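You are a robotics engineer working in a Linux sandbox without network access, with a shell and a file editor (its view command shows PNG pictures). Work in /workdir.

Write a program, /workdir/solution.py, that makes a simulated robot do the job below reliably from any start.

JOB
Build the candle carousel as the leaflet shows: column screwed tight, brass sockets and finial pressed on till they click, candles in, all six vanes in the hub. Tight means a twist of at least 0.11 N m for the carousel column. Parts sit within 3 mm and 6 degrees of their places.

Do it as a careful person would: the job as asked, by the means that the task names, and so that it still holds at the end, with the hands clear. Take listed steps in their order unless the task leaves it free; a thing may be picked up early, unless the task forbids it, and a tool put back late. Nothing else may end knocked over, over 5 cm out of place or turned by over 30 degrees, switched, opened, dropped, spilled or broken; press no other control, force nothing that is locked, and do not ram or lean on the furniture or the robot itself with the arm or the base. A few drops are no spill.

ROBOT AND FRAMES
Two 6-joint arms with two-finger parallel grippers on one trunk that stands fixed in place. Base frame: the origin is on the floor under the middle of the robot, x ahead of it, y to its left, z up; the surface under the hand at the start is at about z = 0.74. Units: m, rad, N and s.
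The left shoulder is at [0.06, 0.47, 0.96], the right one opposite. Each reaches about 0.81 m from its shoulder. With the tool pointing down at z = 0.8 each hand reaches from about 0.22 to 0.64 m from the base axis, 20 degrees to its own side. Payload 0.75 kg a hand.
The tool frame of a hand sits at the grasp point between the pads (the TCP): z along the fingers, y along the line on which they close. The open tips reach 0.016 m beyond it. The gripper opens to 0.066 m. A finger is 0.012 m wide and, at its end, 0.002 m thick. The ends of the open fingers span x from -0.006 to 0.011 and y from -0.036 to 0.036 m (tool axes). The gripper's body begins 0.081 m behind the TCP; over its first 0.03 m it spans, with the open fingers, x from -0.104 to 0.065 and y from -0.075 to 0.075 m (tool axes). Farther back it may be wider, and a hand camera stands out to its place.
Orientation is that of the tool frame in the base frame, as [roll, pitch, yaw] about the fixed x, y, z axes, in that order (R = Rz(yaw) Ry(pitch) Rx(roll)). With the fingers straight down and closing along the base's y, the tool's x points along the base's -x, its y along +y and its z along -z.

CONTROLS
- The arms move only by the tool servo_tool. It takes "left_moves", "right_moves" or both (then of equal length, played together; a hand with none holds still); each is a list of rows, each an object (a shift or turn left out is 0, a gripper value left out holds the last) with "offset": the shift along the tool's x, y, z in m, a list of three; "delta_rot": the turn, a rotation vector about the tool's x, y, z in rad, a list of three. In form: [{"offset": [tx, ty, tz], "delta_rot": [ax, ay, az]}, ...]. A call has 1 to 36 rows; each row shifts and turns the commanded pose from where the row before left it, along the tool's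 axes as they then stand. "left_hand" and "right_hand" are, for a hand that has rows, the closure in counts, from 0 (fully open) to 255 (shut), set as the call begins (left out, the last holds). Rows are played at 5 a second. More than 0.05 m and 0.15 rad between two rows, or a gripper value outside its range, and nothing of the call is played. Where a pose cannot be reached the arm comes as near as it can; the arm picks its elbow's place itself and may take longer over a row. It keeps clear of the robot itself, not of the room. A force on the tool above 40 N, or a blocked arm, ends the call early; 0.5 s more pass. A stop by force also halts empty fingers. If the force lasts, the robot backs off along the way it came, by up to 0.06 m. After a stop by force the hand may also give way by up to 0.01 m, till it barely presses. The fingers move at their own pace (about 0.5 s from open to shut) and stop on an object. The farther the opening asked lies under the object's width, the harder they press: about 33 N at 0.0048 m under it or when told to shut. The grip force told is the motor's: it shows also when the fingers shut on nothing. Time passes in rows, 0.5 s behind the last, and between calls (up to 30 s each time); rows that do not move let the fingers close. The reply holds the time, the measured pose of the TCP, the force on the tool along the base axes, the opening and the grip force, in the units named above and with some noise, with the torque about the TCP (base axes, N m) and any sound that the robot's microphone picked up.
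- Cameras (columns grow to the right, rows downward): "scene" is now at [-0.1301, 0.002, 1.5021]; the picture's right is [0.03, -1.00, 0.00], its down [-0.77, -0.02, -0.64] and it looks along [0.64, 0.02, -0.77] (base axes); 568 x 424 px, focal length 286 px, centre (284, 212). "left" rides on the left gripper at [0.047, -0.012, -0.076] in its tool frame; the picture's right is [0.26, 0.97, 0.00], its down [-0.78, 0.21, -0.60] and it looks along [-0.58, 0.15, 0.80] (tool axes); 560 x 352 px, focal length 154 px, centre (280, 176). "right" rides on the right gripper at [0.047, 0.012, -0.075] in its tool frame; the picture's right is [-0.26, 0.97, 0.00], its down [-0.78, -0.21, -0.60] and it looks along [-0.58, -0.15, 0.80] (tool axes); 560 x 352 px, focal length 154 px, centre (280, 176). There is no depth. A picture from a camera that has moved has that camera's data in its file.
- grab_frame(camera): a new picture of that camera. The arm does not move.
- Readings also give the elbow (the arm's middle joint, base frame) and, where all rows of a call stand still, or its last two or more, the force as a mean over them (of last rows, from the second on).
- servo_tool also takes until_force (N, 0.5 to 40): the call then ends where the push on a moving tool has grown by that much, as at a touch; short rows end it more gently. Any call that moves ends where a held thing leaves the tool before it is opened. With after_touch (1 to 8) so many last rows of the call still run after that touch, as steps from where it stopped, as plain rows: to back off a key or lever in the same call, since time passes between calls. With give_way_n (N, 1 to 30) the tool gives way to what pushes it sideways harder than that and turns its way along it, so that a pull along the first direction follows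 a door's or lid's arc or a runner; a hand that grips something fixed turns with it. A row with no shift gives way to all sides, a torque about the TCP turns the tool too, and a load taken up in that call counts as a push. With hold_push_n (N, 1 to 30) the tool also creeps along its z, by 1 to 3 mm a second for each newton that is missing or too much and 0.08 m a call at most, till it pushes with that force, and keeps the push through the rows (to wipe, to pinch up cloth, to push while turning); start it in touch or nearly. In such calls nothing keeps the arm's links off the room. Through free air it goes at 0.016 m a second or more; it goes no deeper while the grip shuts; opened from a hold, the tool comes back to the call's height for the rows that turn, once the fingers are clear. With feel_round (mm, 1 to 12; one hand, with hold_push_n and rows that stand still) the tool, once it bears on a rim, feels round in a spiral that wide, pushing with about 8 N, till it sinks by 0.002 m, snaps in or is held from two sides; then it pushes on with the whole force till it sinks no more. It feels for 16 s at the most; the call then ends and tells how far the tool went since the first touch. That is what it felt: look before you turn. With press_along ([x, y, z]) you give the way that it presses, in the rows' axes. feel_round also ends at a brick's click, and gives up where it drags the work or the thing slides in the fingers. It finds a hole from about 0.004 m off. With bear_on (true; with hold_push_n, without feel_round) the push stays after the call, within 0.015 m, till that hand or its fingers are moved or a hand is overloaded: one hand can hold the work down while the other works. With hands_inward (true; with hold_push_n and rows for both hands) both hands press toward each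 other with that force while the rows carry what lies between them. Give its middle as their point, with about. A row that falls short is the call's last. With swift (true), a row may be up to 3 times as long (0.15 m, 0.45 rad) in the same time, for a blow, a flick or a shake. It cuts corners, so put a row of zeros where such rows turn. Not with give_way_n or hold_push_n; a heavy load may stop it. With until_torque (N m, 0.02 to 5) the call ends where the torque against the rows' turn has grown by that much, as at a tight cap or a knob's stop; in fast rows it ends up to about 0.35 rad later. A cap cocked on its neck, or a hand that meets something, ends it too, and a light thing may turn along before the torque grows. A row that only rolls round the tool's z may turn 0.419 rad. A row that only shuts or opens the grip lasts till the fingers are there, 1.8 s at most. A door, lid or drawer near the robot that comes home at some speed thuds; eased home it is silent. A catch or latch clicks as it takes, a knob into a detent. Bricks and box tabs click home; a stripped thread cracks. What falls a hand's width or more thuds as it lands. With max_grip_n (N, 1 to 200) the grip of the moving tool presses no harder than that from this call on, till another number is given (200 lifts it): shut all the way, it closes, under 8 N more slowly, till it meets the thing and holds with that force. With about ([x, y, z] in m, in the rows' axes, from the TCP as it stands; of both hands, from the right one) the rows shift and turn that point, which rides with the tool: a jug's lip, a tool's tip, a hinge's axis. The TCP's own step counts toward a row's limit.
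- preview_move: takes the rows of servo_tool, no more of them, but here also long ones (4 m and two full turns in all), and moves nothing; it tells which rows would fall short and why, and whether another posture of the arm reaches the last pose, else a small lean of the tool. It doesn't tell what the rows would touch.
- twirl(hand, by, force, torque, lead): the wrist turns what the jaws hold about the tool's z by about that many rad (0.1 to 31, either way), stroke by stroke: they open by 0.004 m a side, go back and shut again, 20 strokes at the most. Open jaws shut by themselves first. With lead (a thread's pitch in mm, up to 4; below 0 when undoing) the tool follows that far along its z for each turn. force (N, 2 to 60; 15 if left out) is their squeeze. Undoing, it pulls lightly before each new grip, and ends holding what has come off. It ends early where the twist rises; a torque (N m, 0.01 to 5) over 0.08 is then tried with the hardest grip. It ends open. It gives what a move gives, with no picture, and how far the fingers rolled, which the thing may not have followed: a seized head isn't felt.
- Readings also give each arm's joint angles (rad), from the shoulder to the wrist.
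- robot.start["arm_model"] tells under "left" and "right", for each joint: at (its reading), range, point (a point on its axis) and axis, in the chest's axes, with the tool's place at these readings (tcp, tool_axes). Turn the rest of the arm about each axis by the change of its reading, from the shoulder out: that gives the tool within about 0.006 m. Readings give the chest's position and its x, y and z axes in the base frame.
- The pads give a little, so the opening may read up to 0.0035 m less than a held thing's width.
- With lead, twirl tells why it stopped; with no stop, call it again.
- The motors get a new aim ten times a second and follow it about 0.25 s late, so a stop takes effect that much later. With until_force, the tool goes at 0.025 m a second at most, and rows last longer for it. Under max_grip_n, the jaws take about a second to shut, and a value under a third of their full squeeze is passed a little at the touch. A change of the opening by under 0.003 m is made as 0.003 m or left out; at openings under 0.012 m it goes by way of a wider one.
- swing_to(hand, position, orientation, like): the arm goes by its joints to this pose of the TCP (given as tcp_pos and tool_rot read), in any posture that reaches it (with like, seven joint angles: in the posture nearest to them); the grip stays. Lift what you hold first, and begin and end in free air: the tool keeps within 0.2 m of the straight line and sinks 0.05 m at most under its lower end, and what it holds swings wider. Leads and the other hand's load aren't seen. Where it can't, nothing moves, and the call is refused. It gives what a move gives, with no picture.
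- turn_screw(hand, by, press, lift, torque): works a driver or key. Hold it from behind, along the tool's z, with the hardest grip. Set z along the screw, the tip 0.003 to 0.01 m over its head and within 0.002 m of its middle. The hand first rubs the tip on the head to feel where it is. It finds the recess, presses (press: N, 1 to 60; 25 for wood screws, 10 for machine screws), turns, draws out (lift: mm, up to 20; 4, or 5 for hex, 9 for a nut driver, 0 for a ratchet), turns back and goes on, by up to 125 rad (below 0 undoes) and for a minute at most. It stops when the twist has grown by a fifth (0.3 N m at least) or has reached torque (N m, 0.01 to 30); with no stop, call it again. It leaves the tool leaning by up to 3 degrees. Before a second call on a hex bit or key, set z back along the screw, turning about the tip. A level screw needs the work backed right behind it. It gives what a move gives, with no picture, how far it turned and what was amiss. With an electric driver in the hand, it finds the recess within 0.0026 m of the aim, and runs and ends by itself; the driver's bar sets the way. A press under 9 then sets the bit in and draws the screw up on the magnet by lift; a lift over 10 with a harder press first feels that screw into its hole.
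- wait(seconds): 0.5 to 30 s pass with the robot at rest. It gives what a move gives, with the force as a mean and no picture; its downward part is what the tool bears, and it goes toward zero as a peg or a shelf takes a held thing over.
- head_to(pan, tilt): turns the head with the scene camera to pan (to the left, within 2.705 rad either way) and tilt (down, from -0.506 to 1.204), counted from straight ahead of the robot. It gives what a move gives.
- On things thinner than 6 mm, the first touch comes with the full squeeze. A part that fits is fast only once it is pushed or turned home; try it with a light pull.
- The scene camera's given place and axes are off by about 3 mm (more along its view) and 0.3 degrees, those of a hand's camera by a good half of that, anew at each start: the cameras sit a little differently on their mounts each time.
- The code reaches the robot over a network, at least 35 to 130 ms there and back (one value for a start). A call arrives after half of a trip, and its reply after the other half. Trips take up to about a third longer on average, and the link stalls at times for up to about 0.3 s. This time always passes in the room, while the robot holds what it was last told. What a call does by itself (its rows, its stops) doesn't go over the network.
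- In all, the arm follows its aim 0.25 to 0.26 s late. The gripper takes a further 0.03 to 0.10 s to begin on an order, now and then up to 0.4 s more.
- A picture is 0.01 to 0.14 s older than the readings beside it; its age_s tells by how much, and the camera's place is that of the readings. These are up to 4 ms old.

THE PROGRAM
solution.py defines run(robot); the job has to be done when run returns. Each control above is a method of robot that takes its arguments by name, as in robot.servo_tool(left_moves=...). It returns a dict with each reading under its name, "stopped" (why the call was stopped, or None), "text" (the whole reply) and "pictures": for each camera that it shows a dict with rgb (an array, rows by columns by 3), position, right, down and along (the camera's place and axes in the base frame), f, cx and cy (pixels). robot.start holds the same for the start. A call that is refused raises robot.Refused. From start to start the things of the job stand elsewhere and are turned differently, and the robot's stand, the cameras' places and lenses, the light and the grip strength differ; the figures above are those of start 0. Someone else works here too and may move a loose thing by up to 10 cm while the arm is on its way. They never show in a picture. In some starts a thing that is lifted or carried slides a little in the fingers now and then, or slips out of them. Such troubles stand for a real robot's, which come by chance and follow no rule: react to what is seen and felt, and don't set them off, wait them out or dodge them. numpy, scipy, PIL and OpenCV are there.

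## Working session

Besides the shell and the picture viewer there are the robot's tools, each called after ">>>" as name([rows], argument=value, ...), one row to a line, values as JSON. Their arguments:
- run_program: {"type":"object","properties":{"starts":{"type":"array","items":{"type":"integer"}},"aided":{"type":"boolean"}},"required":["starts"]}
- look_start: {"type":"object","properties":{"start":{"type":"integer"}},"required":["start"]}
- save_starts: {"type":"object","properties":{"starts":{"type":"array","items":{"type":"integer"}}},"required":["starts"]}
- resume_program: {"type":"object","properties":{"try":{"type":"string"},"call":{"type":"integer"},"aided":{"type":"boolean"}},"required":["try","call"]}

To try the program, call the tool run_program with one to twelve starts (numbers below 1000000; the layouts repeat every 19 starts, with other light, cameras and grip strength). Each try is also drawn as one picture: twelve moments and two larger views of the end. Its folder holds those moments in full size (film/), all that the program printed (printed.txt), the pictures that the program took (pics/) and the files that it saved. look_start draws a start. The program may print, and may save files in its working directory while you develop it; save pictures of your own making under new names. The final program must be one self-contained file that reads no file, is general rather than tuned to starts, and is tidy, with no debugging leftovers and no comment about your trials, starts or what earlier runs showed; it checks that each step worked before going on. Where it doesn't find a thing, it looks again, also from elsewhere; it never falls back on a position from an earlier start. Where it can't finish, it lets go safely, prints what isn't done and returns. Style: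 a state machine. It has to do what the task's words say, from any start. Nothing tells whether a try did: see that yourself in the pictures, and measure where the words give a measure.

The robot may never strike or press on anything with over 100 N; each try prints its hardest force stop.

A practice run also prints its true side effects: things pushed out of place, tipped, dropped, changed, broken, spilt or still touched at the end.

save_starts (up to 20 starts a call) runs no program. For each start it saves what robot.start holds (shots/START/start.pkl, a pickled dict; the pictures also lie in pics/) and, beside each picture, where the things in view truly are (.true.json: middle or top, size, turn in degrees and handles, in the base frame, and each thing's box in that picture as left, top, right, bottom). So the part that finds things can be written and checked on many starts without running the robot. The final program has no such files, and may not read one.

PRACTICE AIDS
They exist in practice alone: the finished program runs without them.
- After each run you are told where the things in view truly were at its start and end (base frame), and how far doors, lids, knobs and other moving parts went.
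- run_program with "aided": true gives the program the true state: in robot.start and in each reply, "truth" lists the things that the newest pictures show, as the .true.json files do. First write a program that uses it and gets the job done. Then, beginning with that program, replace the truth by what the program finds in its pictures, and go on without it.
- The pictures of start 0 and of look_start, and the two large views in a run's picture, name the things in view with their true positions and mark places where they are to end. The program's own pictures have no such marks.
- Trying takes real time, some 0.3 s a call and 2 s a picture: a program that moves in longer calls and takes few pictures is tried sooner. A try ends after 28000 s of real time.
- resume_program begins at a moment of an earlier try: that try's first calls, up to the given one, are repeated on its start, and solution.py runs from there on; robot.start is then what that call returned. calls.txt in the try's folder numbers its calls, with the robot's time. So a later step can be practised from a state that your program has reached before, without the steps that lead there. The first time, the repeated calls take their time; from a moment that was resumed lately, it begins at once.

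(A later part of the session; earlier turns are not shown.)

>>> run_program(starts=[6,0,1,4])

```text
start 6: the program crashed; ended at 83 s after 55 calls; force stops 0; side effects: none; picture: runs/010_start6/film.png
truly, at the start (base frame, m): carousel foot middle [0.503, -0.09, 0.766], turned -90.0 degrees; chime candle middle [0.343, -0.42, 0.79], turned -90.0 degrees; chime candle middle [0.413, -0.42, 0.79], turned -90.0 degrees; chime candle middle [0.483, -0.42, 0.79], turned -90.0 degrees; chime candle middle [0.553, -0.42, 0.79], turned -90.0 degrees; fan hub middle [0.587, -0.244, 0.761], turned 42.0 degrees; fan vane middle [0.42, 0.387, 0.746], turned 9.0 degrees; fan vane middle [0.363, 0.155, 0.764], turned 0.0 degrees; fan vane middle [0.363, 0.08, 0.764], turned 0.0 degrees; fan vane middle [0.518, 0.23, 0.764], turned 0.0 degrees; fan vane middle [0.518, 0.155, 0.764], turned 0.0 degrees; fan vane middle [0.518, 0.08, 0.764], turned 0.0 degrees; carousel column middle [0.346, -0.043, 0.764], turned 117.0 degrees; candle socket middle [0.335, -0.241, 0.763], turned -124.0 degrees; candle socket middle [0.444, -0.325, 0.763], turned 83.0 degrees; candle socket middle [0.504, -0.213, 0.763], turned -119.0 degrees
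truly, at the end (base frame, m): carousel foot middle [0.503, -0.09, 0.766], turned -90.0 degrees; chime candle middle [0.343, -0.42, 0.79], turned -90.0 degrees; chime candle middle [0.413, -0.42, 0.79], turned -90.0 degrees; chime candle middle [0.483, -0.42, 0.79], turned -90.0 degrees; chime candle middle [0.553, -0.42, 0.79], turned -90.0 degrees; fan hub middle [0.587, -0.244, 0.761], turned 42.0 degrees; fan vane middle [0.42, 0.387, 0.746], turned 9.0 degrees; fan vane middle [0.363, 0.155, 0.764], turned 0.0 degrees; fan vane middle [0.363, 0.08, 0.764], turned 0.0 degrees; fan vane middle [0.518, 0.23, 0.764], turned 0.0 degrees; fan vane middle [0.518, 0.155, 0.764], turned 0.0 degrees; fan vane middle [0.518, 0.08, 0.764], turned 0.0 degrees; carousel column middle [0.346, -0.043, 0.764], turned 117.0 degrees; candle socket middle [0.335, -0.241, 0.763], turned -124.0 degrees; candle socket middle [0.444, -0.325, 0.763], turned 83.0 degrees; candle socket middle [0.504, -0.213, 0.763], turned -119.0 degrees
2  -3.8  -1.9   4.7   6.4   5.6]
left [ 2.  -0.7 -4.2] [ -5.5 -34.1 -15.3  -5.5  -3.8  -6.    4.4  -3.8   1.1   4.7   6.4   6.7]
left [ 1.5 -1.2  2.9] [ -5.8 -32.5 -15.3  -2.3  -6.2  -5.5   4.4  -3.8   3.8   4.7   6.4   6.7]
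left [-0.4 -1.3  3.3] [ -7.3 -32.5 -13.7  -2.3  -6.2  -7.3   4.4  -1.4   3.8   6.9   4.3   6.7]
left [-1.7  0.9  1.9] [ -7.3 -27.3 -13.7  -2.3  -6.2  -7.3   3.9  -1.4   1.4   6.9   3.8   4.7]
right [ 0.4 -2.4  0.4] [ -4.5 -29.7  -9.   -7.  -10.8  -7.1   6.8  -4.    8.1   7.    5.    9.3]
right [-1.5 -0.8  2.5] [ -4.5 -29.7 -10.3  -7.  -11.8  -9.    6.8  -0.5   8.1   7.    5.    9.3]
right [-0.9  2.9 -1.6] [ -4.5 -29.7 -12.4  -7.   -8.1  -9.    2.8  -1.1   8.1   7.    5.    3.4]
right [-2.7 -0.4 -1. ] [ -4.5 -29.7 -15.6  -7.   -8.1  -7.9   2.   -1.1   8.1   7.    5.    3.4]
right [ 0.6 -2.2 -1.9] [ -4.5 -29.7 -15.6 -10.1  -8.4  -7.9   4.   -1.1   7.1   7.    5.    9.2]
right [ 0.4 -2.  -3.3] [ -4.5 -29.7 -18.9 -10.1  -8.4  -3.7   4.   -1.8   7.1   5.    6.2   9.2]
right [ -1.6  -1.7 -11.8] [ -4.5 -29.7 -18.9 -10.1  -7.8  -7.1   4.   -1.8   4.7   6.1   6.2   9.2]
right [ 0.7  0.1 -5.1] [ -4.5 -29.7 -15.8  -5.   -7.8  -7.1   4.   -1.8   4.7   6.1   3.9   4.5]
right [-1.  -0.6 -7.5] [ -4.5 -35.  -15.8  -2.7  -6.8  -7.1   2.4  -1.8   2.8   6.1   3.9   1.3]
right [ 1.1 -0.2  1. ] [ -4.  -33.7 -15.8   3.2  -5.6  -9.8   2.4  -1.8   2.4   6.1   3.9   1.3]
right [ 0.7 -0.8  2.7] [ -2.8 -33.7 -14.6   3.2  -5.6  -6.7   2.4  -0.2   2.4   6.6   2.2   1.3]
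right [-0.2 -0.9  2.3] [ -2.8 -30.5 -14.6  -0.8  -5.6  -6.7   4.8  -0.2   3.2   6.6   0.7   5.5]
cal 10.479004621505737 {'left': 625, 'right': 832, 'scene': 133} 0.16321488966129818 [ 0.0183 -0.0034  0.0045 -0.0555 -0.012   0.0379 -0.0013  0.0001 -0.0014 -0.0011  0.0006  0.0004 -0.0001 -0.      0.0024 -0.0064  0.001  -0.0028  0.0222 -0.0062 -0.0227 -0.      0.0008
  0.0018 -0.0008 -0.0012 -0.0012  0.0002 -0.0006  0.001  -0.0016 -0.0013  0.0031  0.0016  0.0014 -0.0039]
Traceback (most recent call last):
  File "solution.py", line 837, in run
    pickle.dump((rig,arms,V,X,robot.n),open('state.pkl','wb')); print('calls',robot.n)
    ~~~~~~~~~~~^^^^^^^^^^^^^^^^^^^^^^^^^^^^^^^^^^^^^^^^^^^^^^^
_pickle.PicklingError: Can't pickle <class '<run_path>.Rig'>: import of module '<run_path>' failed

start 0: the program crashed; ended at 81 s after 55 calls; force stops 0; side effects: none; picture: runs/010_start0/film.png
truly, at the start (base frame, m): carousel foot middle [0.553, 0.13, 0.766], turned -90.0 degrees; chime candle middle [0.393, -0.2, 0.79], turned -90.0 degrees; chime candle middle [0.463, -0.2, 0.79], turned -90.0 degrees; chime candle middle [0.533, -0.2, 0.79], turned -90.0 degrees; chime candle middle [0.603, -0.2, 0.79], turned -90.0 degrees; fan hub middle [0.371, 0.096, 0.761], turned -13.0 degrees; fan vane middle [0.365, 0.188, 0.753], turned 10.0 degrees; fan vane middle [0.413, 0.375, 0.764], turned 0.0 degrees; fan vane middle [0.413, 0.3, 0.764], turned 0.0 degrees; fan vane middle [0.568, 0.45, 0.764], turned 0.0 degrees; fan vane middle [0.568, 0.375, 0.764], turned 0.0 degrees; fan vane middle [0.568, 0.3, 0.764], turned 0.0 degrees; carousel column middle [0.429, -0.077, 0.765], turned -164.0 degrees; candle socket middle [0.359, -0.102, 0.763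], turned -11.0 degrees; candle socket middle [0.314, -0.26, 0.753], turned -86.0 degrees; candle socket middle [0.564, -0.067, 0.763], turned 2.0 degrees
truly, at the end (base frame, m): carousel foot middle [0.553, 0.13, 0.766], turned -90.0 degrees; chime candle middle [0.393, -0.2, 0.79], turned -90.0 degrees; chime candle middle [0.463, -0.2, 0.79], turned -90.0 degrees; chime candle middle [0.533, -0.2, 0.79], turned -90.0 degrees; chime candle middle [0.603, -0.2, 0.79], turned -90.0 degrees; fan hub middle [0.371, 0.096, 0.761], turned -13.0 degrees; fan vane middle [0.365, 0.188, 0.753], turned 10.0 degrees; fan vane middle [0.413, 0.375, 0.764], turned 0.0 degrees; fan vane middle [0.413, 0.3, 0.764], turned 0.0 degrees; fan vane middle [0.568, 0.45, 0.764], turned 0.0 degrees; fan vane middle [0.568, 0.375, 0.764], turned 0.0 degrees; fan vane middle [0.568, 0.3, 0.764], turned 0.0 degrees; carousel column middle [0.429, -0.077, 0.765], turned -164.0 degrees; candle socket middle [0.359, -0.102, 0.763], turned -11.0 degrees; candle socket middle [0.314, -0.26, 0.753], turned -86.0 degrees; candle socket middle [0.564, -0.067, 0.763], turned 2.0 degrees
 -4.4   4.1  -5.3   1.5   5.6   4.5   5.6]
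left [-1.8 -0.2 -6.1] [ -3.7 -33.9 -13.3  -3.4  -2.3  -4.4   2.2  -5.3   0.7   5.6   4.5   4.7]
left [1.7 0.8 2.1] [ -2.1 -32.  -13.3  -3.8  -5.5  -0.3   2.2  -5.3   2.3   5.6   4.5   4.7]
left [1.1 0.  3.2] [ -1.6 -32.  -11.4  -3.8  -5.5  -1.7   2.2  -3.7   2.3   6.    3.    4.7]
left [-0.6  1.   1.2] [ -1.6 -29.3 -11.4  -3.8  -5.5  -1.7   2.6  -3.7   1.7   6.    1.7   4. ]
right [-0.9 -1.5  1.2] [ -4.1 -30.6  -9.   -7.   -7.3  -5.9   4.1  -4.    3.5   7.    5.    6.1]
right [-1.  -2.6  0.8] [ -4.1 -30.6  -9.8  -7.   -8.2  -1.7   4.1  -2.7   3.5   7.    5.    6.1]
right [-1.  -0.8 -0.7] [ -4.1 -30.6  -9.8  -7.   -9.9  -1.7   4.   -3.5   3.5   7.    5.    7.4]
right [-3.2  0.3 -2.2] [ -4.1 -30.6 -13.6  -7.   -9.9  -1.4   3.2  -3.5   3.5   5.    5.    7.4]
right [ 0.   0.4 -0. ] [ -4.1 -30.6 -13.6  -6.9  -7.8  -1.4   3.1  -3.5   2.5   5.    5.    7.9]
right [-0.1 -0.2 -1. ] [ -4.1 -30.6  -8.2  -6.9  -7.8  -3.9   3.1  -7.4   2.5   4.3  -1.4   7.9]
right [-0.8  0.5 -7.8] [ -4.1 -30.6  -8.2  -6.9  -8.   -6.1   3.1  -7.4   3.7   4.6  -1.4   7.9]
right [ 0.7  0.3 -9.1] [ -4.1 -30.6  -6.2  -4.4  -8.   -6.1   3.1  -7.4   3.7   4.6  -1.8   5.1]
right [-0.8  0.7 -4.1] [ -4.1 -34.6  -6.2  -4.5  -8.6  -6.1   2.2  -7.4   4.6   4.6  -1.8   3.7]
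right [ 0.5 -0.7  1.4] [ -1.9 -32.1  -6.2 -12.9  -7.7   5.6   2.2  -7.4   3.8   4.6  -1.8   3.7]
right [-0.8  0.3  0.1] [ -2.8 -32.1  -7.5 -12.9  -7.7   2.5   2.2  -6.6   3.8   4.9  -0.4   3.7]
right [ 1.5 -1.1  1.1] [ -2.8 -31.4  -7.5 -10.8  -7.7   2.5   3.5  -6.6   4.3   4.9   0.1   6.3]
cal 11.45840048789978 {'left': 697, 'right': 487, 'scene': 120} 0.16105639650440937 [-0.0127 -0.0008 -0.0029  0.0565 -0.0239 -0.0395  0.0011 -0.0018 -0.001   0.0007 -0.0003 -0.0002 -0.0008  0.0028 -0.0033  0.0032  0.0023 -0.0017 -0.0299  0.0013  0.0052  0.      0.0013
  0.0012 -0.001  -0.0017 -0.0013 -0.0007  0.0004 -0.002   0.0017  0.0009  0.0004 -0.0015  0.0024  0.0107]
Traceback (most recent call last):
  File "solution.py", line 837, in run
    pickle.dump((rig,arms,V,X,robot.n),open('state.pkl','wb')); print('calls',robot.n)
    ~~~~~~~~~~~^^^^^^^^^^^^^^^^^^^^^^^^^^^^^^^^^^^^^^^^^^^^^^^
_pickle.PicklingError: Can't pickle <class '<run_path>.Rig'>: import of module '<run_path>' failed

start 1: the program crashed; ended at 83 s after 55 calls; force stops 0; side effects: none; picture: runs/010_start1/film.png
truly, at the start (base frame, m): carousel foot middle [0.503, -0.02, 0.766], turned -90.0 degrees; chime candle middle [0.343, -0.35, 0.79], turned -90.0 degrees; chime candle middle [0.413, -0.35, 0.79], turned -90.0 degrees; chime candle middle [0.483, -0.35, 0.79], turned -90.0 degrees; chime candle middle [0.553, -0.35, 0.79], turned -90.0 degrees; fan hub middle [0.298, -0.007, 0.761], turned -81.0 degrees; fan vane middle [0.413, 0.436, 0.746], turned 148.0 degrees; fan vane middle [0.363, 0.225, 0.764], turned 0.0 degrees; fan vane middle [0.302, 0.101, 0.753], turned -57.0 degrees; fan vane middle [0.518, 0.3, 0.764], turned 0.0 degrees; fan vane middle [0.518,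 0.225, 0.764], turned 0.0 degrees; fan vane middle [0.518, 0.15, 0.764], turned 0.0 degrees; carousel column middle [0.644, -0.175, 0.754], turned 8.0 degrees; candle socket middle [0.62, -0.345, 0.755], turned -114.0 degrees; candle socket middle [0.468, -0.404, 0.763], turned 4.0 degrees; candle socket middle [0.51, -0.156, 0.763], turned -153.0 degrees
truly, at the end (base frame, m): carousel foot middle [0.503, -0.02, 0.766], turned -90.0 degrees; chime candle middle [0.343, -0.35, 0.79], turned -90.0 degrees; chime candle middle [0.413, -0.35, 0.79], turned -90.0 degrees; chime candle middle [0.483, -0.35, 0.79], turned -90.0 degrees; chime candle middle [0.553, -0.35, 0.79], turned -90.0 degrees; fan hub middle [0.298, -0.007, 0.761], turned -81.0 degrees; fan vane middle [0.413, 0.436, 0.746], turned 148.0 degrees; fan vane middle [0.363, 0.225, 0.764], turned 0.0 degrees; fan vane middle [0.302, 0.101, 0.753], turned -57.0 degrees; fan vane middle [0.518, 0.3, 0.764], turned 0.0 degrees; fan vane middle [0.518, 0.225, 0.764], turned 0.0 degrees; fan vane middle [0.518, 0.15, 0.764], turned 0.0 degrees; carousel column middle [0.644, -0.175, 0.754], turned 8.0 degrees; candle socket middle [0.62, -0.345, 0.755], turned -114.0 degrees; candle socket middle [0.468, -0.404, 0.763], turned 4.0 degrees; candle socket middle [0.51, -0.156, 0.763], turned -153.0 degrees
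 1.4  -5.7  -0.3   2.9   6.3   3.1]
left [ 0.3  1.  -3.3] [ -4.5 -31.1 -16.1  -4.4  -4.8  -3.1   1.9  -5.7  -1.8   2.9   6.3   1.4]
left [ 0.8 -1.   1.9] [ -5.1 -30.2 -16.1  -3.3  -8.3  -1.7   1.9  -5.7   0.9   2.9   6.3   1.4]
left [0.6 0.  1.7] [ -5.1 -30.2 -16.1  -3.3  -8.3  -0.4   1.9  -4.3   0.9   2.8   7.5   1.4]
left [-0.6  2.   1.2] [ -5.1 -26.8 -16.1  -5.   -8.3  -0.4   4.1  -4.3  -0.3   2.8   6.5   4.6]
right [-0.8 -2.2  2.9] [ -1.8 -26.7  -9.   -7.   -9.9  -2.2   5.3  -4.    2.3   7.    5.    8.6]
right [-1.1 -1.  -1.6] [ -1.8 -26.7 -13.3  -7.   -5.   -2.3   5.3  -2.9   2.3   7.    5.    8.6]
right [-2.1 -1.8 -0.9] [ -1.8 -26.7 -16.9  -7.   -4.   -2.3   6.2  -1.4   2.3   7.    5.    7.8]
right [-0.   2.  -0.8] [ -1.8 -26.7 -14.2  -7.   -4.   -3.4   5.   -1.4   2.3   5.6   5.    7.8]
right [-0.9  0.8 -2.5] [ -1.8 -26.7 -14.2  -9.9  -4.1  -3.4   4.4  -1.4   2.6   5.6   5.   11. ]
right [-1.4  0.6 -2.6] [ -1.8 -26.7 -14.8  -9.9  -4.1  -4.5   4.4  -3.2   2.6   5.7   4.4  11. ]
right [ -1.8  -0.8 -11. ] [ -1.8 -26.7 -14.8  -9.9  -4.1  -6.2   4.4  -3.2   1.4   7.1   4.4  11. ]
right [-0.6  0.  -8.8] [ -1.8 -26.7 -15.5  -6.7  -4.1  -6.2   4.4  -3.2   1.4   7.1   5.3   7. ]
right [-0.5  1.2 -5.2] [ -1.8 -32.3 -15.5  -5.8  -4.6  -6.2   3.2  -3.2   3.2   7.1   5.3   6.9]
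right [-1.2  0.4  1.2] [ -3.3 -29.5 -15.5  -2.   -3.7  -5.5   3.2  -3.2   1.3   7.1   5.3   6.9]
right [-0.6 -0.2  1.3] [ -3.1 -29.5 -16.6  -2.   -3.7  -4.6   3.2  -1.3   1.3   6.4   5.8   6.9]
right [-1.3  0.7  1.2] [ -3.1 -26.7 -16.6  -2.   -3.7  -4.6   1.5  -1.3   0.4   6.4   5.1   2.9]
cal 11.590210676193237 {'left': 780, 'right': 776, 'scene': 155} 0.15967634975195039 [-0.0053  0.0029 -0.0033  0.0499 -0.0242 -0.0135  0.0016 -0.0019 -0.0014  0.0008 -0.0009 -0.0009  0.0004  0.0016 -0.0011  0.0148  0.0036  0.0055 -0.082   0.0081 -0.0402 -0.0006 -0.0017
 -0.0018  0.0021 -0.0002 -0.0004 -0.0018 -0.0017  0.0029  0.0028  0.0018 -0.0081 -0.0004  0.0017  0.008 ]
Traceback (most recent call last):
  File "solution.py", line 837, in run
    pickle.dump((rig,arms,V,X,robot.n),open('state.pkl','wb')); print('calls',robot.n)
    ~~~~~~~~~~~^^^^^^^^^^^^^^^^^^^^^^^^^^^^^^^^^^^^^^^^^^^^^^^
_pickle.PicklingError: Can't pickle <class '<run_path>.Rig'>: import of module '<run_path>' failed

start 4: the program crashed; ended at 80 s after 55 calls; force stops 0; side effects: none; picture: runs/010_start4/film.png
truly, at the start (base frame, m): carousel foot middle [0.603, 0.18, 0.766], turned -90.0 degrees; chime candle middle [0.443, -0.15, 0.79], turned -90.0 degrees; chime candle middle [0.513, -0.15, 0.79], turned -90.0 degrees; chime candle middle [0.583, -0.15, 0.79], turned -90.0 degrees; chime candle middle [0.653, -0.15, 0.79], turned -90.0 degrees; fan hub middle [0.487, -0.209, 0.761], turned 9.0 degrees; fan vane middle [0.443, 0.571, 0.751], turned -159.0 degrees; fan vane middle [0.368, 0.377, 0.749], turned -81.0 degrees; fan vane middle [0.463, 0.35, 0.764], turned 0.0 degrees; fan vane middle [0.645, 0.532, 0.753], turned -116.0 degrees; fan vane middle [0.618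, 0.425, 0.764], turned 0.0 degrees; fan vane middle [0.618, 0.35, 0.764], turned 0.0 degrees; carousel column middle [0.375, 0.078, 0.761], turned 87.0 degrees; candle socket middle [0.407, 0.26, 0.763], turned 91.0 degrees; candle socket middle [0.524, 0.046, 0.763], turned -150.0 degrees; candle socket middle [0.657, -0.19, 0.763], turned 141.0 degrees
truly, at the end (base frame, m): carousel foot middle [0.603, 0.18, 0.766], turned -90.0 degrees; chime candle middle [0.443, -0.15, 0.79], turned -90.0 degrees; chime candle middle [0.513, -0.15, 0.79], turned -90.0 degrees; chime candle middle [0.583, -0.15, 0.79], turned -90.0 degrees; chime candle middle [0.653, -0.15, 0.79], turned -90.0 degrees; fan hub middle [0.487, -0.209, 0.761], turned 9.0 degrees; fan vane middle [0.443, 0.571, 0.751], turned -159.0 degrees; fan vane middle [0.368, 0.377, 0.749], turned -81.0 degrees; fan vane middle [0.463, 0.35, 0.764], turned 0.0 degrees; fan vane middle [0.645, 0.532, 0.753], turned -116.0 degrees; fan vane middle [0.618, 0.425, 0.764], turned 0.0 degrees; fan vane middle [0.618, 0.35, 0.764], turned 0.0 degrees; carousel column middle [0.375, 0.078, 0.761], turned 87.0 degrees; candle socket middle [0.407, 0.26, 0.763], turned 91.0 degrees; candle socket middle [0.524, 0.046, 0.763], turned -150.0 degrees; candle socket middle [0.657, -0.19, 0.763], turned 141.0 degrees
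8  -5.   -5.9   3.6  -4.5  -1.2   5.9   4.    5.4]
left [-0.6  1.3 -3.9] [ -7.  -31.5 -16.5  -4.4  -5.9  -5.9   4.2  -4.5  -2.5   5.9   4.    7.2]
left [ 2.9 -1.8  1.9] [ -6.  -32.4 -16.5  -3.1  -5.5  -3.6   4.2  -4.5   1.1   5.9   4.    7.2]
left [2.  1.3 2.7] [ -2.9 -32.4 -15.7  -3.1  -5.5   2.1   4.2  -3.4   1.1   1.7   3.9   7.2]
left [0.7 0.8 1.3] [ -2.9 -31.  -15.7  -5.6  -5.5   2.1   6.6  -3.4   1.8   1.7   3.6  11.5]
right [3.4 2.  2.5] [ -3.2 -31.5  -9.   -7.  -10.2  -3.8  -0.2  -4.   13.    7.    5.    0.8]
right [-0.1 -0.8 -0.2] [ -3.2 -31.5  -9.2  -7.   -9.3  -2.7  -0.2  -4.3  13.    7.    5.    0.8]
right [ 2.3 -2.3 -0.2] [ -3.2 -31.5  -7.2  -7.   -7.7  -2.7   2.8  -6.2  13.    7.    5.    5.3]
right [-1.9 -1.4 -1.3] [ -3.2 -31.5  -9.6  -7.   -7.7  -2.4   3.5  -6.2  13.    5.8   5.    5.3]
right [-2.7 -1.6 -6.5] [ -3.2 -31.5  -9.6  -6.5  -8.1  -2.4   2.5  -6.2   9.2   5.8   5.    5.3]
right [-2.  -2.3 -1.3] [ -3.2 -31.5 -16.3  -6.5  -8.1  -4.1   2.5  -3.3   9.2   5.8   6.2   5.3]
right [ -1.4  -1.3 -12.4] [ -3.2 -31.5 -16.3  -6.5  -6.5  -4.5   2.5  -3.3   6.8   4.5   6.2   5.3]
right [ 1.7 -0.9 -6.2] [ -3.2 -31.5 -13.7  -5.   -6.5  -4.5   2.5  -3.3   6.8   4.5   4.3   6.6]
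right [-0.2 -0.3 -7.3] [ -3.2 -36.  -13.7  -4.4  -3.1  -4.5   2.2  -3.3   4.1   4.5   4.3   4.4]
right [ 0.3 -0.5  0.4] [ -2.5 -34.6 -13.7  -3.1  -2.1  -2.9   2.2  -3.3   3.1   4.5   4.3   4.4]
right [-0.3  0.4  1.6] [ -3.1 -34.6 -14.2  -3.1  -2.1  -3.7   2.2  -1.7   3.1   4.4   5.    4.4]
right [ 0.4 -1.   1.8] [ -3.1 -31.8 -14.2  -4.6  -2.1  -3.7   4.2  -1.7   3.    4.4   5.2   4.7]
cal 7.527827262878418 {'left': 793, 'right': 494, 'scene': 98} 0.17217045756181 [ 0.0042 -0.004   0.0057  0.0072 -0.0015 -0.0239 -0.     -0.0017 -0.001  -0.0023  0.0024  0.002  -0.0004  0.0007 -0.0013 -0.005  -0.0003  0.0054 -0.0093  0.0381 -0.0316  0.0003  0.
  0.0007 -0.0001  0.0003 -0.0001 -0.0009  0.0024 -0.0019  0.0018  0.0017 -0.0008 -0.0026  0.0064  0.0044]
Traceback (most recent call last):
  File "solution.py", line 837, in run
    pickle.dump((rig,arms,V,X,robot.n),open('state.pkl','wb')); print('calls',robot.n)
    ~~~~~~~~~~~^^^^^^^^^^^^^^^^^^^^^^^^^^^^^^^^^^^^^^^^^^^^^^^
_pickle.PicklingError: Can't pickle <class '<run_path>.Rig'>: import of module '<run_path>' failed
```

```bash
cd /workdir; ls runs; cat runs/*_start6/printed.txt
```

```text
002_start1
003_start0
004_start15
005_start1
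005_start14
006_start1
007_start12
008_start12
009_start9
010_start0
010_start1
010_start4
010_start6
setup 0.29805827140808105
left [-1.6 -1.   2. ] [ -5.5 -28.7  -9.   -7.   -7.2  -5.6  -0.3  -4.    1.4   7.    5.    0.8]
left [0.8 0.9 0.8] [ -5.5 -28.7  -7.3  -7.   -8.1  -5.2  -0.3  -4.8   1.4   7.    5.    0.8]
left [-0.7  1.8 -0.5] [ -5.5 -28.7  -9.   -7.   -7.4  -5.2   0.7  -4.4   1.4   7.    5.    2. ]
left [-1.3  0.6 -0.8] [ -5.5 -28.7  -7.8  -7.   -7.4  -4.8   1.   -4.4   1.4   6.    5.    2. ]
left [1.2 2.1 0.2] [ -5.5 -28.7  -7.8  -7.1  -4.8  -4.8   3.2  -4.4  -0.7   6.    5.    3. ]
left [-1.7  1.4 -2.1] [ -5.5 -28.7 -11.8  -7.1  -4.8  -4.8   3.2  -3.8  -0.7   4.3   4.6   3. ]
left [ -1.    0.5 -10.1] [ -5.5 -28.7 -11.8  -7.1  -3.1  -6.    3.2  -3.8  -1.9   4.7   4.6   3. ]
left [-0.2  1.9 -9.1] [ -5.5 -28.7 -15.3  -5.6  -3.1  -6.    3.2  -3.8  -1.9   4.7   6.4   5.6]
left [ 2.  -0.7 -4.2] [ -5.5 -34.1 -15.3  -5.5  -3.8  -6.    4.4  -3.8   1.1   4.7   6.4   6.7]
left [ 1.5 -1.2  2.9] [ -5.8 -32.5 -15.3  -2.3  -6.2  -5.5   4.4  -3.8   3.8   4.7   6.4   6.7]
left [-0.4 -1.3  3.3] [ -7.3 -32.5 -13.7  -2.3  -6.2  -7.3   4.4  -1.4   3.8   6.9   4.3   6.7]
left [-1.7  0.9  1.9] [ -7.3 -27.3 -13.7  -2.3  -6.2  -7.3   3.9  -1.4   1.4   6.9   3.8   4.7]
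right [ 0.4 -2.4  0.4] [ -4.5 -29.7  -9.   -7.  -10.8  -7.1   6.8  -4.    8.1   7.    5.    9.3]
right [-1.5 -0.8  2.5] [ -4.5 -29.7 -10.3  -7.  -11.8  -9.    6.8  -0.5   8.1   7.    5.    9.3]
right [-0.9  2.9 -1.6] [ -4.5 -29.7 -12.4  -7.   -8.1  -9.    2.8  -1.1   8.1   7.    5.    3.4]
right [-2.7 -0.4 -1. ] [ -4.5 -29.7 -15.6  -7.   -8.1  -7.9   2.   -1.1   8.1   7.    5.    3.4]
right [ 0.6 -2.2 -1.9] [ -4.5 -29.7 -15.6 -10.1  -8.4  -7.9   4.   -1.1   7.1   7.    5.    9.2]
right [ 0.4 -2.  -3.3] [ -4.5 -29.7 -18.9 -10.1  -8.4  -3.7   4.   -1.8   7.1   5.    6.2   9.2]
right [ -1.6  -1.7 -11.8] [ -4.5 -29.7 -18.9 -10.1  -7.8  -7.1   4.   -1.8   4.7   6.1   6.2   9.2]
right [ 0.7  0.1 -5.1] [ -4.5 -29.7 -15.8  -5.   -7.8  -7.1   4.   -1.8   4.7   6.1   3.9   4.5]
right [-1.  -0.6 -7.5] [ -4.5 -35.  -15.8  -2.7  -6.8  -7.1   2.4  -1.8   2.8   6.1   3.9   1.3]
right [ 1.1 -0.2  1. ] [ -4.  -33.7 -15.8   3.2  -5.6  -9.8   2.4  -1.8   2.4   6.1   3.9   1.3]
right [ 0.7 -0.8  2.7] [ -2.8 -33.7 -14.6   3.2  -5.6  -6.7   2.4  -0.2   2.4   6.6   2.2   1.3]
right [-0.2 -0.9  2.3] [ -2.8 -30.5 -14.6  -0.8  -5.6  -6.7   4.8  -0.2   3.2   6.6   0.7   5.5]
cal 10.479004621505737 {'left': 625, 'right': 832, 'scene': 133} 0.16321488966129818 [ 0.0183 -0.0034  0.0045 -0.0555 -0.012   0.0379 -0.0013  0.0001 -0.0014 -0.0011  0.0006  0.0004 -0.0001 -0.      0.0024 -0.0064  0.001  -0.0028  0.0222 -0.0062 -0.0227 -0.      0.0008
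  0.0018 -0.0008 -0.0012 -0.0012  0.0002 -0.0006  0.001  -0.0016 -0.0013  0.0031  0.0016  0.0014 -0.0039]
Traceback (most recent call last):
  File "solution.py", line 837, in run
    pickle.dump((rig,arms,V,X,robot.n),open('state.pkl','wb')); print('calls',robot.n)
    ~~~~~~~~~~~^^^^^^^^^^^^^^^^^^^^^^^^^^^^^^^^^^^^^^^^^^^^^^^
_pickle.PicklingError: Can't pickle <class '<run_path>.Rig'>: import of module '<run_path>' failed
```

```bash
cd /workdir; ls -la . dev runs | head -120; wc -l dev/m*.py
```

```text
.:
total 88
drwxr-xr-x  8 agent agent  4096 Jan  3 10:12 .
drwxr-xr-x 22 root  root   4096 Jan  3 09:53 ..
drwxr-xr-x  2 agent agent  4096 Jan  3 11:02 dev
-rw-r--r--  1 agent agent   441 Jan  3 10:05 mont.py
drwxr-xr-x  2 agent agent  4096 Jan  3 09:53 pics
drwxr-xr-x 15 agent agent  4096 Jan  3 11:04 runs
drwxr-xr-x 21 agent agent  4096 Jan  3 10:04 shots
-rw-r--r--  1 agent agent 40968 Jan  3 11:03 solution.py
drwxr-xr-x  3 agent agent  4096 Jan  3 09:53 start0
-rw-r--r--  1 agent agent   264 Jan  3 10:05 up.py
drwxr-xr-x  2 agent agent  4096 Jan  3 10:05 v

dev:
total 246252
drwxr-xr-x 2 agent agent     4096 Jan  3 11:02 .
drwxr-xr-x 8 agent agent     4096 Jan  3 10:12 ..
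-rw-r--r-- 1 agent agent     4773 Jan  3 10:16 ba.py
-rw-r--r-- 1 agent agent 55048658 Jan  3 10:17 ba_005_start1.pkl
-rw-r--r-- 1 agent agent 55295257 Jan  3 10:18 ba_005_start14.pkl
-rw-r--r-- 1 agent agent     3637 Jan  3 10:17 base.py
-rw-r--r-- 1 agent agent 36874769 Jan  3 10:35 cal_004_start15.pkl
-rw-r--r-- 1 agent agent 72929804 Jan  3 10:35 cal_007_start12.pkl
-rw-r--r-- 1 agent agent 31778807 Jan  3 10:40 cal_008_start12.pkl
-rw-r--r-- 1 agent agent     1411 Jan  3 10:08 e1.py
-rw-r--r-- 1 agent agent     1046 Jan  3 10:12 e2.py
-rw-r--r-- 1 agent agent      850 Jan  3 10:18 e3.py
-rw-r--r-- 1 agent agent     3114 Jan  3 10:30 e4.py
-rw-r--r-- 1 agent agent     1930 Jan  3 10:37 e5.py
-rw-r--r-- 1 agent agent     3049 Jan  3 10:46 e6.py
-rw-r--r-- 1 agent agent     1540 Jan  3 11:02 e7.py
-rw-r--r-- 1 agent agent    39428 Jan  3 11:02 lib.py
-rw-r--r-- 1 agent agent     7220 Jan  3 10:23 m1_kin.py
-rw-r--r-- 1 agent agent     8676 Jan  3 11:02 m2_cal.py
-rw-r--r-- 1 agent agent     8954 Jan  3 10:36 m3_shape.py
-rw-r--r-- 1 agent agent     4051 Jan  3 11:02 m4_world.py
-rw-r--r-- 1 agent agent     1888 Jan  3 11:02 m5_parts.py
-rw-r--r-- 1 agent agent     7330 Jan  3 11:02 m6_arm.py
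-rw-r--r-- 1 agent agent      534 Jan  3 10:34 mkcal.py
-rw-r--r-- 1 agent agent     3288 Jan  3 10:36 old.py
-rw-r--r-- 1 agent agent     1309 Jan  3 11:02 rec.py
-rw-r--r-- 1 agent agent     1000 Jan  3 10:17 sheet.py
-rw-r--r-- 1 agent agent     1136 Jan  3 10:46 t_K.py
-rw-r--r-- 1 agent agent      924 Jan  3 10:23 t_cal.py
-rw-r--r-- 1 agent agent      623 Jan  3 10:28 t_cal2.py
-rw-r--r-- 1 agent agent     1462 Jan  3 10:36 t_dim1.py
-rw-r--r-- 1 agent agent     1520 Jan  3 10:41 t_dim2.py
-rw-r--r-- 1 agent agent     2267 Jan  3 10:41 t_dim3.py
-rw-r--r-- 1 agent agent     1109 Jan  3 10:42 t_dim4.py
-rw-r--r-- 1 agent agent     1394 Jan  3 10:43 t_dim5.py
-rw-r--r-- 1 agent agent      483 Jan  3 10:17 t_err.py
-rw-r--r-- 1 agent agent      912 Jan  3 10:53 t_fing.py
-rw-r--r-- 1 agent agent     2531 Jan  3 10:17 t_fit.py
-rw-r--r-- 1 agent agent     1011 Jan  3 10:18 t_fric.py
-rw-r--r-- 1 agent agent     1430 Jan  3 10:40 t_grip.py
-rw-r--r-- 1 agent agent      497 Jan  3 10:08 t_ik.py
-rw-r--r-- 1 agent agent     1320 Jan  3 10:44 t_map.py
-rw-r--r-- 1 agent agent      336 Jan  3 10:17 t_mount.py
-rw-r--r-- 1 agent agent      716 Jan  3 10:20 t_steps.py

runs:
total 60
drwxr-xr-x 15 agent agent 4096 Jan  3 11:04 .
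drwxr-xr-x  8 agent agent 4096 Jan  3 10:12 ..
drwxr-xr-x  3 agent agent 4096 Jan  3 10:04 002_start1
drwxr-xr-x  4 agent agent 4096 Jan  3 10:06 003_start0
drwxr-xr-x  4 agent agent 4096 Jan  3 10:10 004_start15
drwxr-xr-x  4 agent agent 4096 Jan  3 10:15 005_start1
drwxr-xr-x  4 agent agent 4096 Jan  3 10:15 005_start14
drwxr-xr-x  4 agent agent 4096 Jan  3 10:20 006_start1
drwxr-xr-x  4 agent agent 4096 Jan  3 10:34 007_start12
drwxr-xr-x  4 agent agent 4096 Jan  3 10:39 008_start12
drwxr-xr-x  4 agent agent 4096 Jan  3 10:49 009_start9
drwxr-xr-x  4 agent agent 4096 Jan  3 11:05 010_start0
drwxr-xr-x  4 agent agent 4096 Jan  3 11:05 010_start1
drwxr-xr-x  4 agent agent 4096 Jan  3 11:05 010_start4
drwxr-xr-x  4 agent agent 4096 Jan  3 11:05 010_start6
  189 dev/m1_kin.py
  174 dev/m2_cal.py
  182 dev/m3_shape.py
   79 dev/m4_world.py
   27 dev/m5_parts.py
  142 dev/m6_arm.py
    9 dev/mkcal.py
  802 total
```

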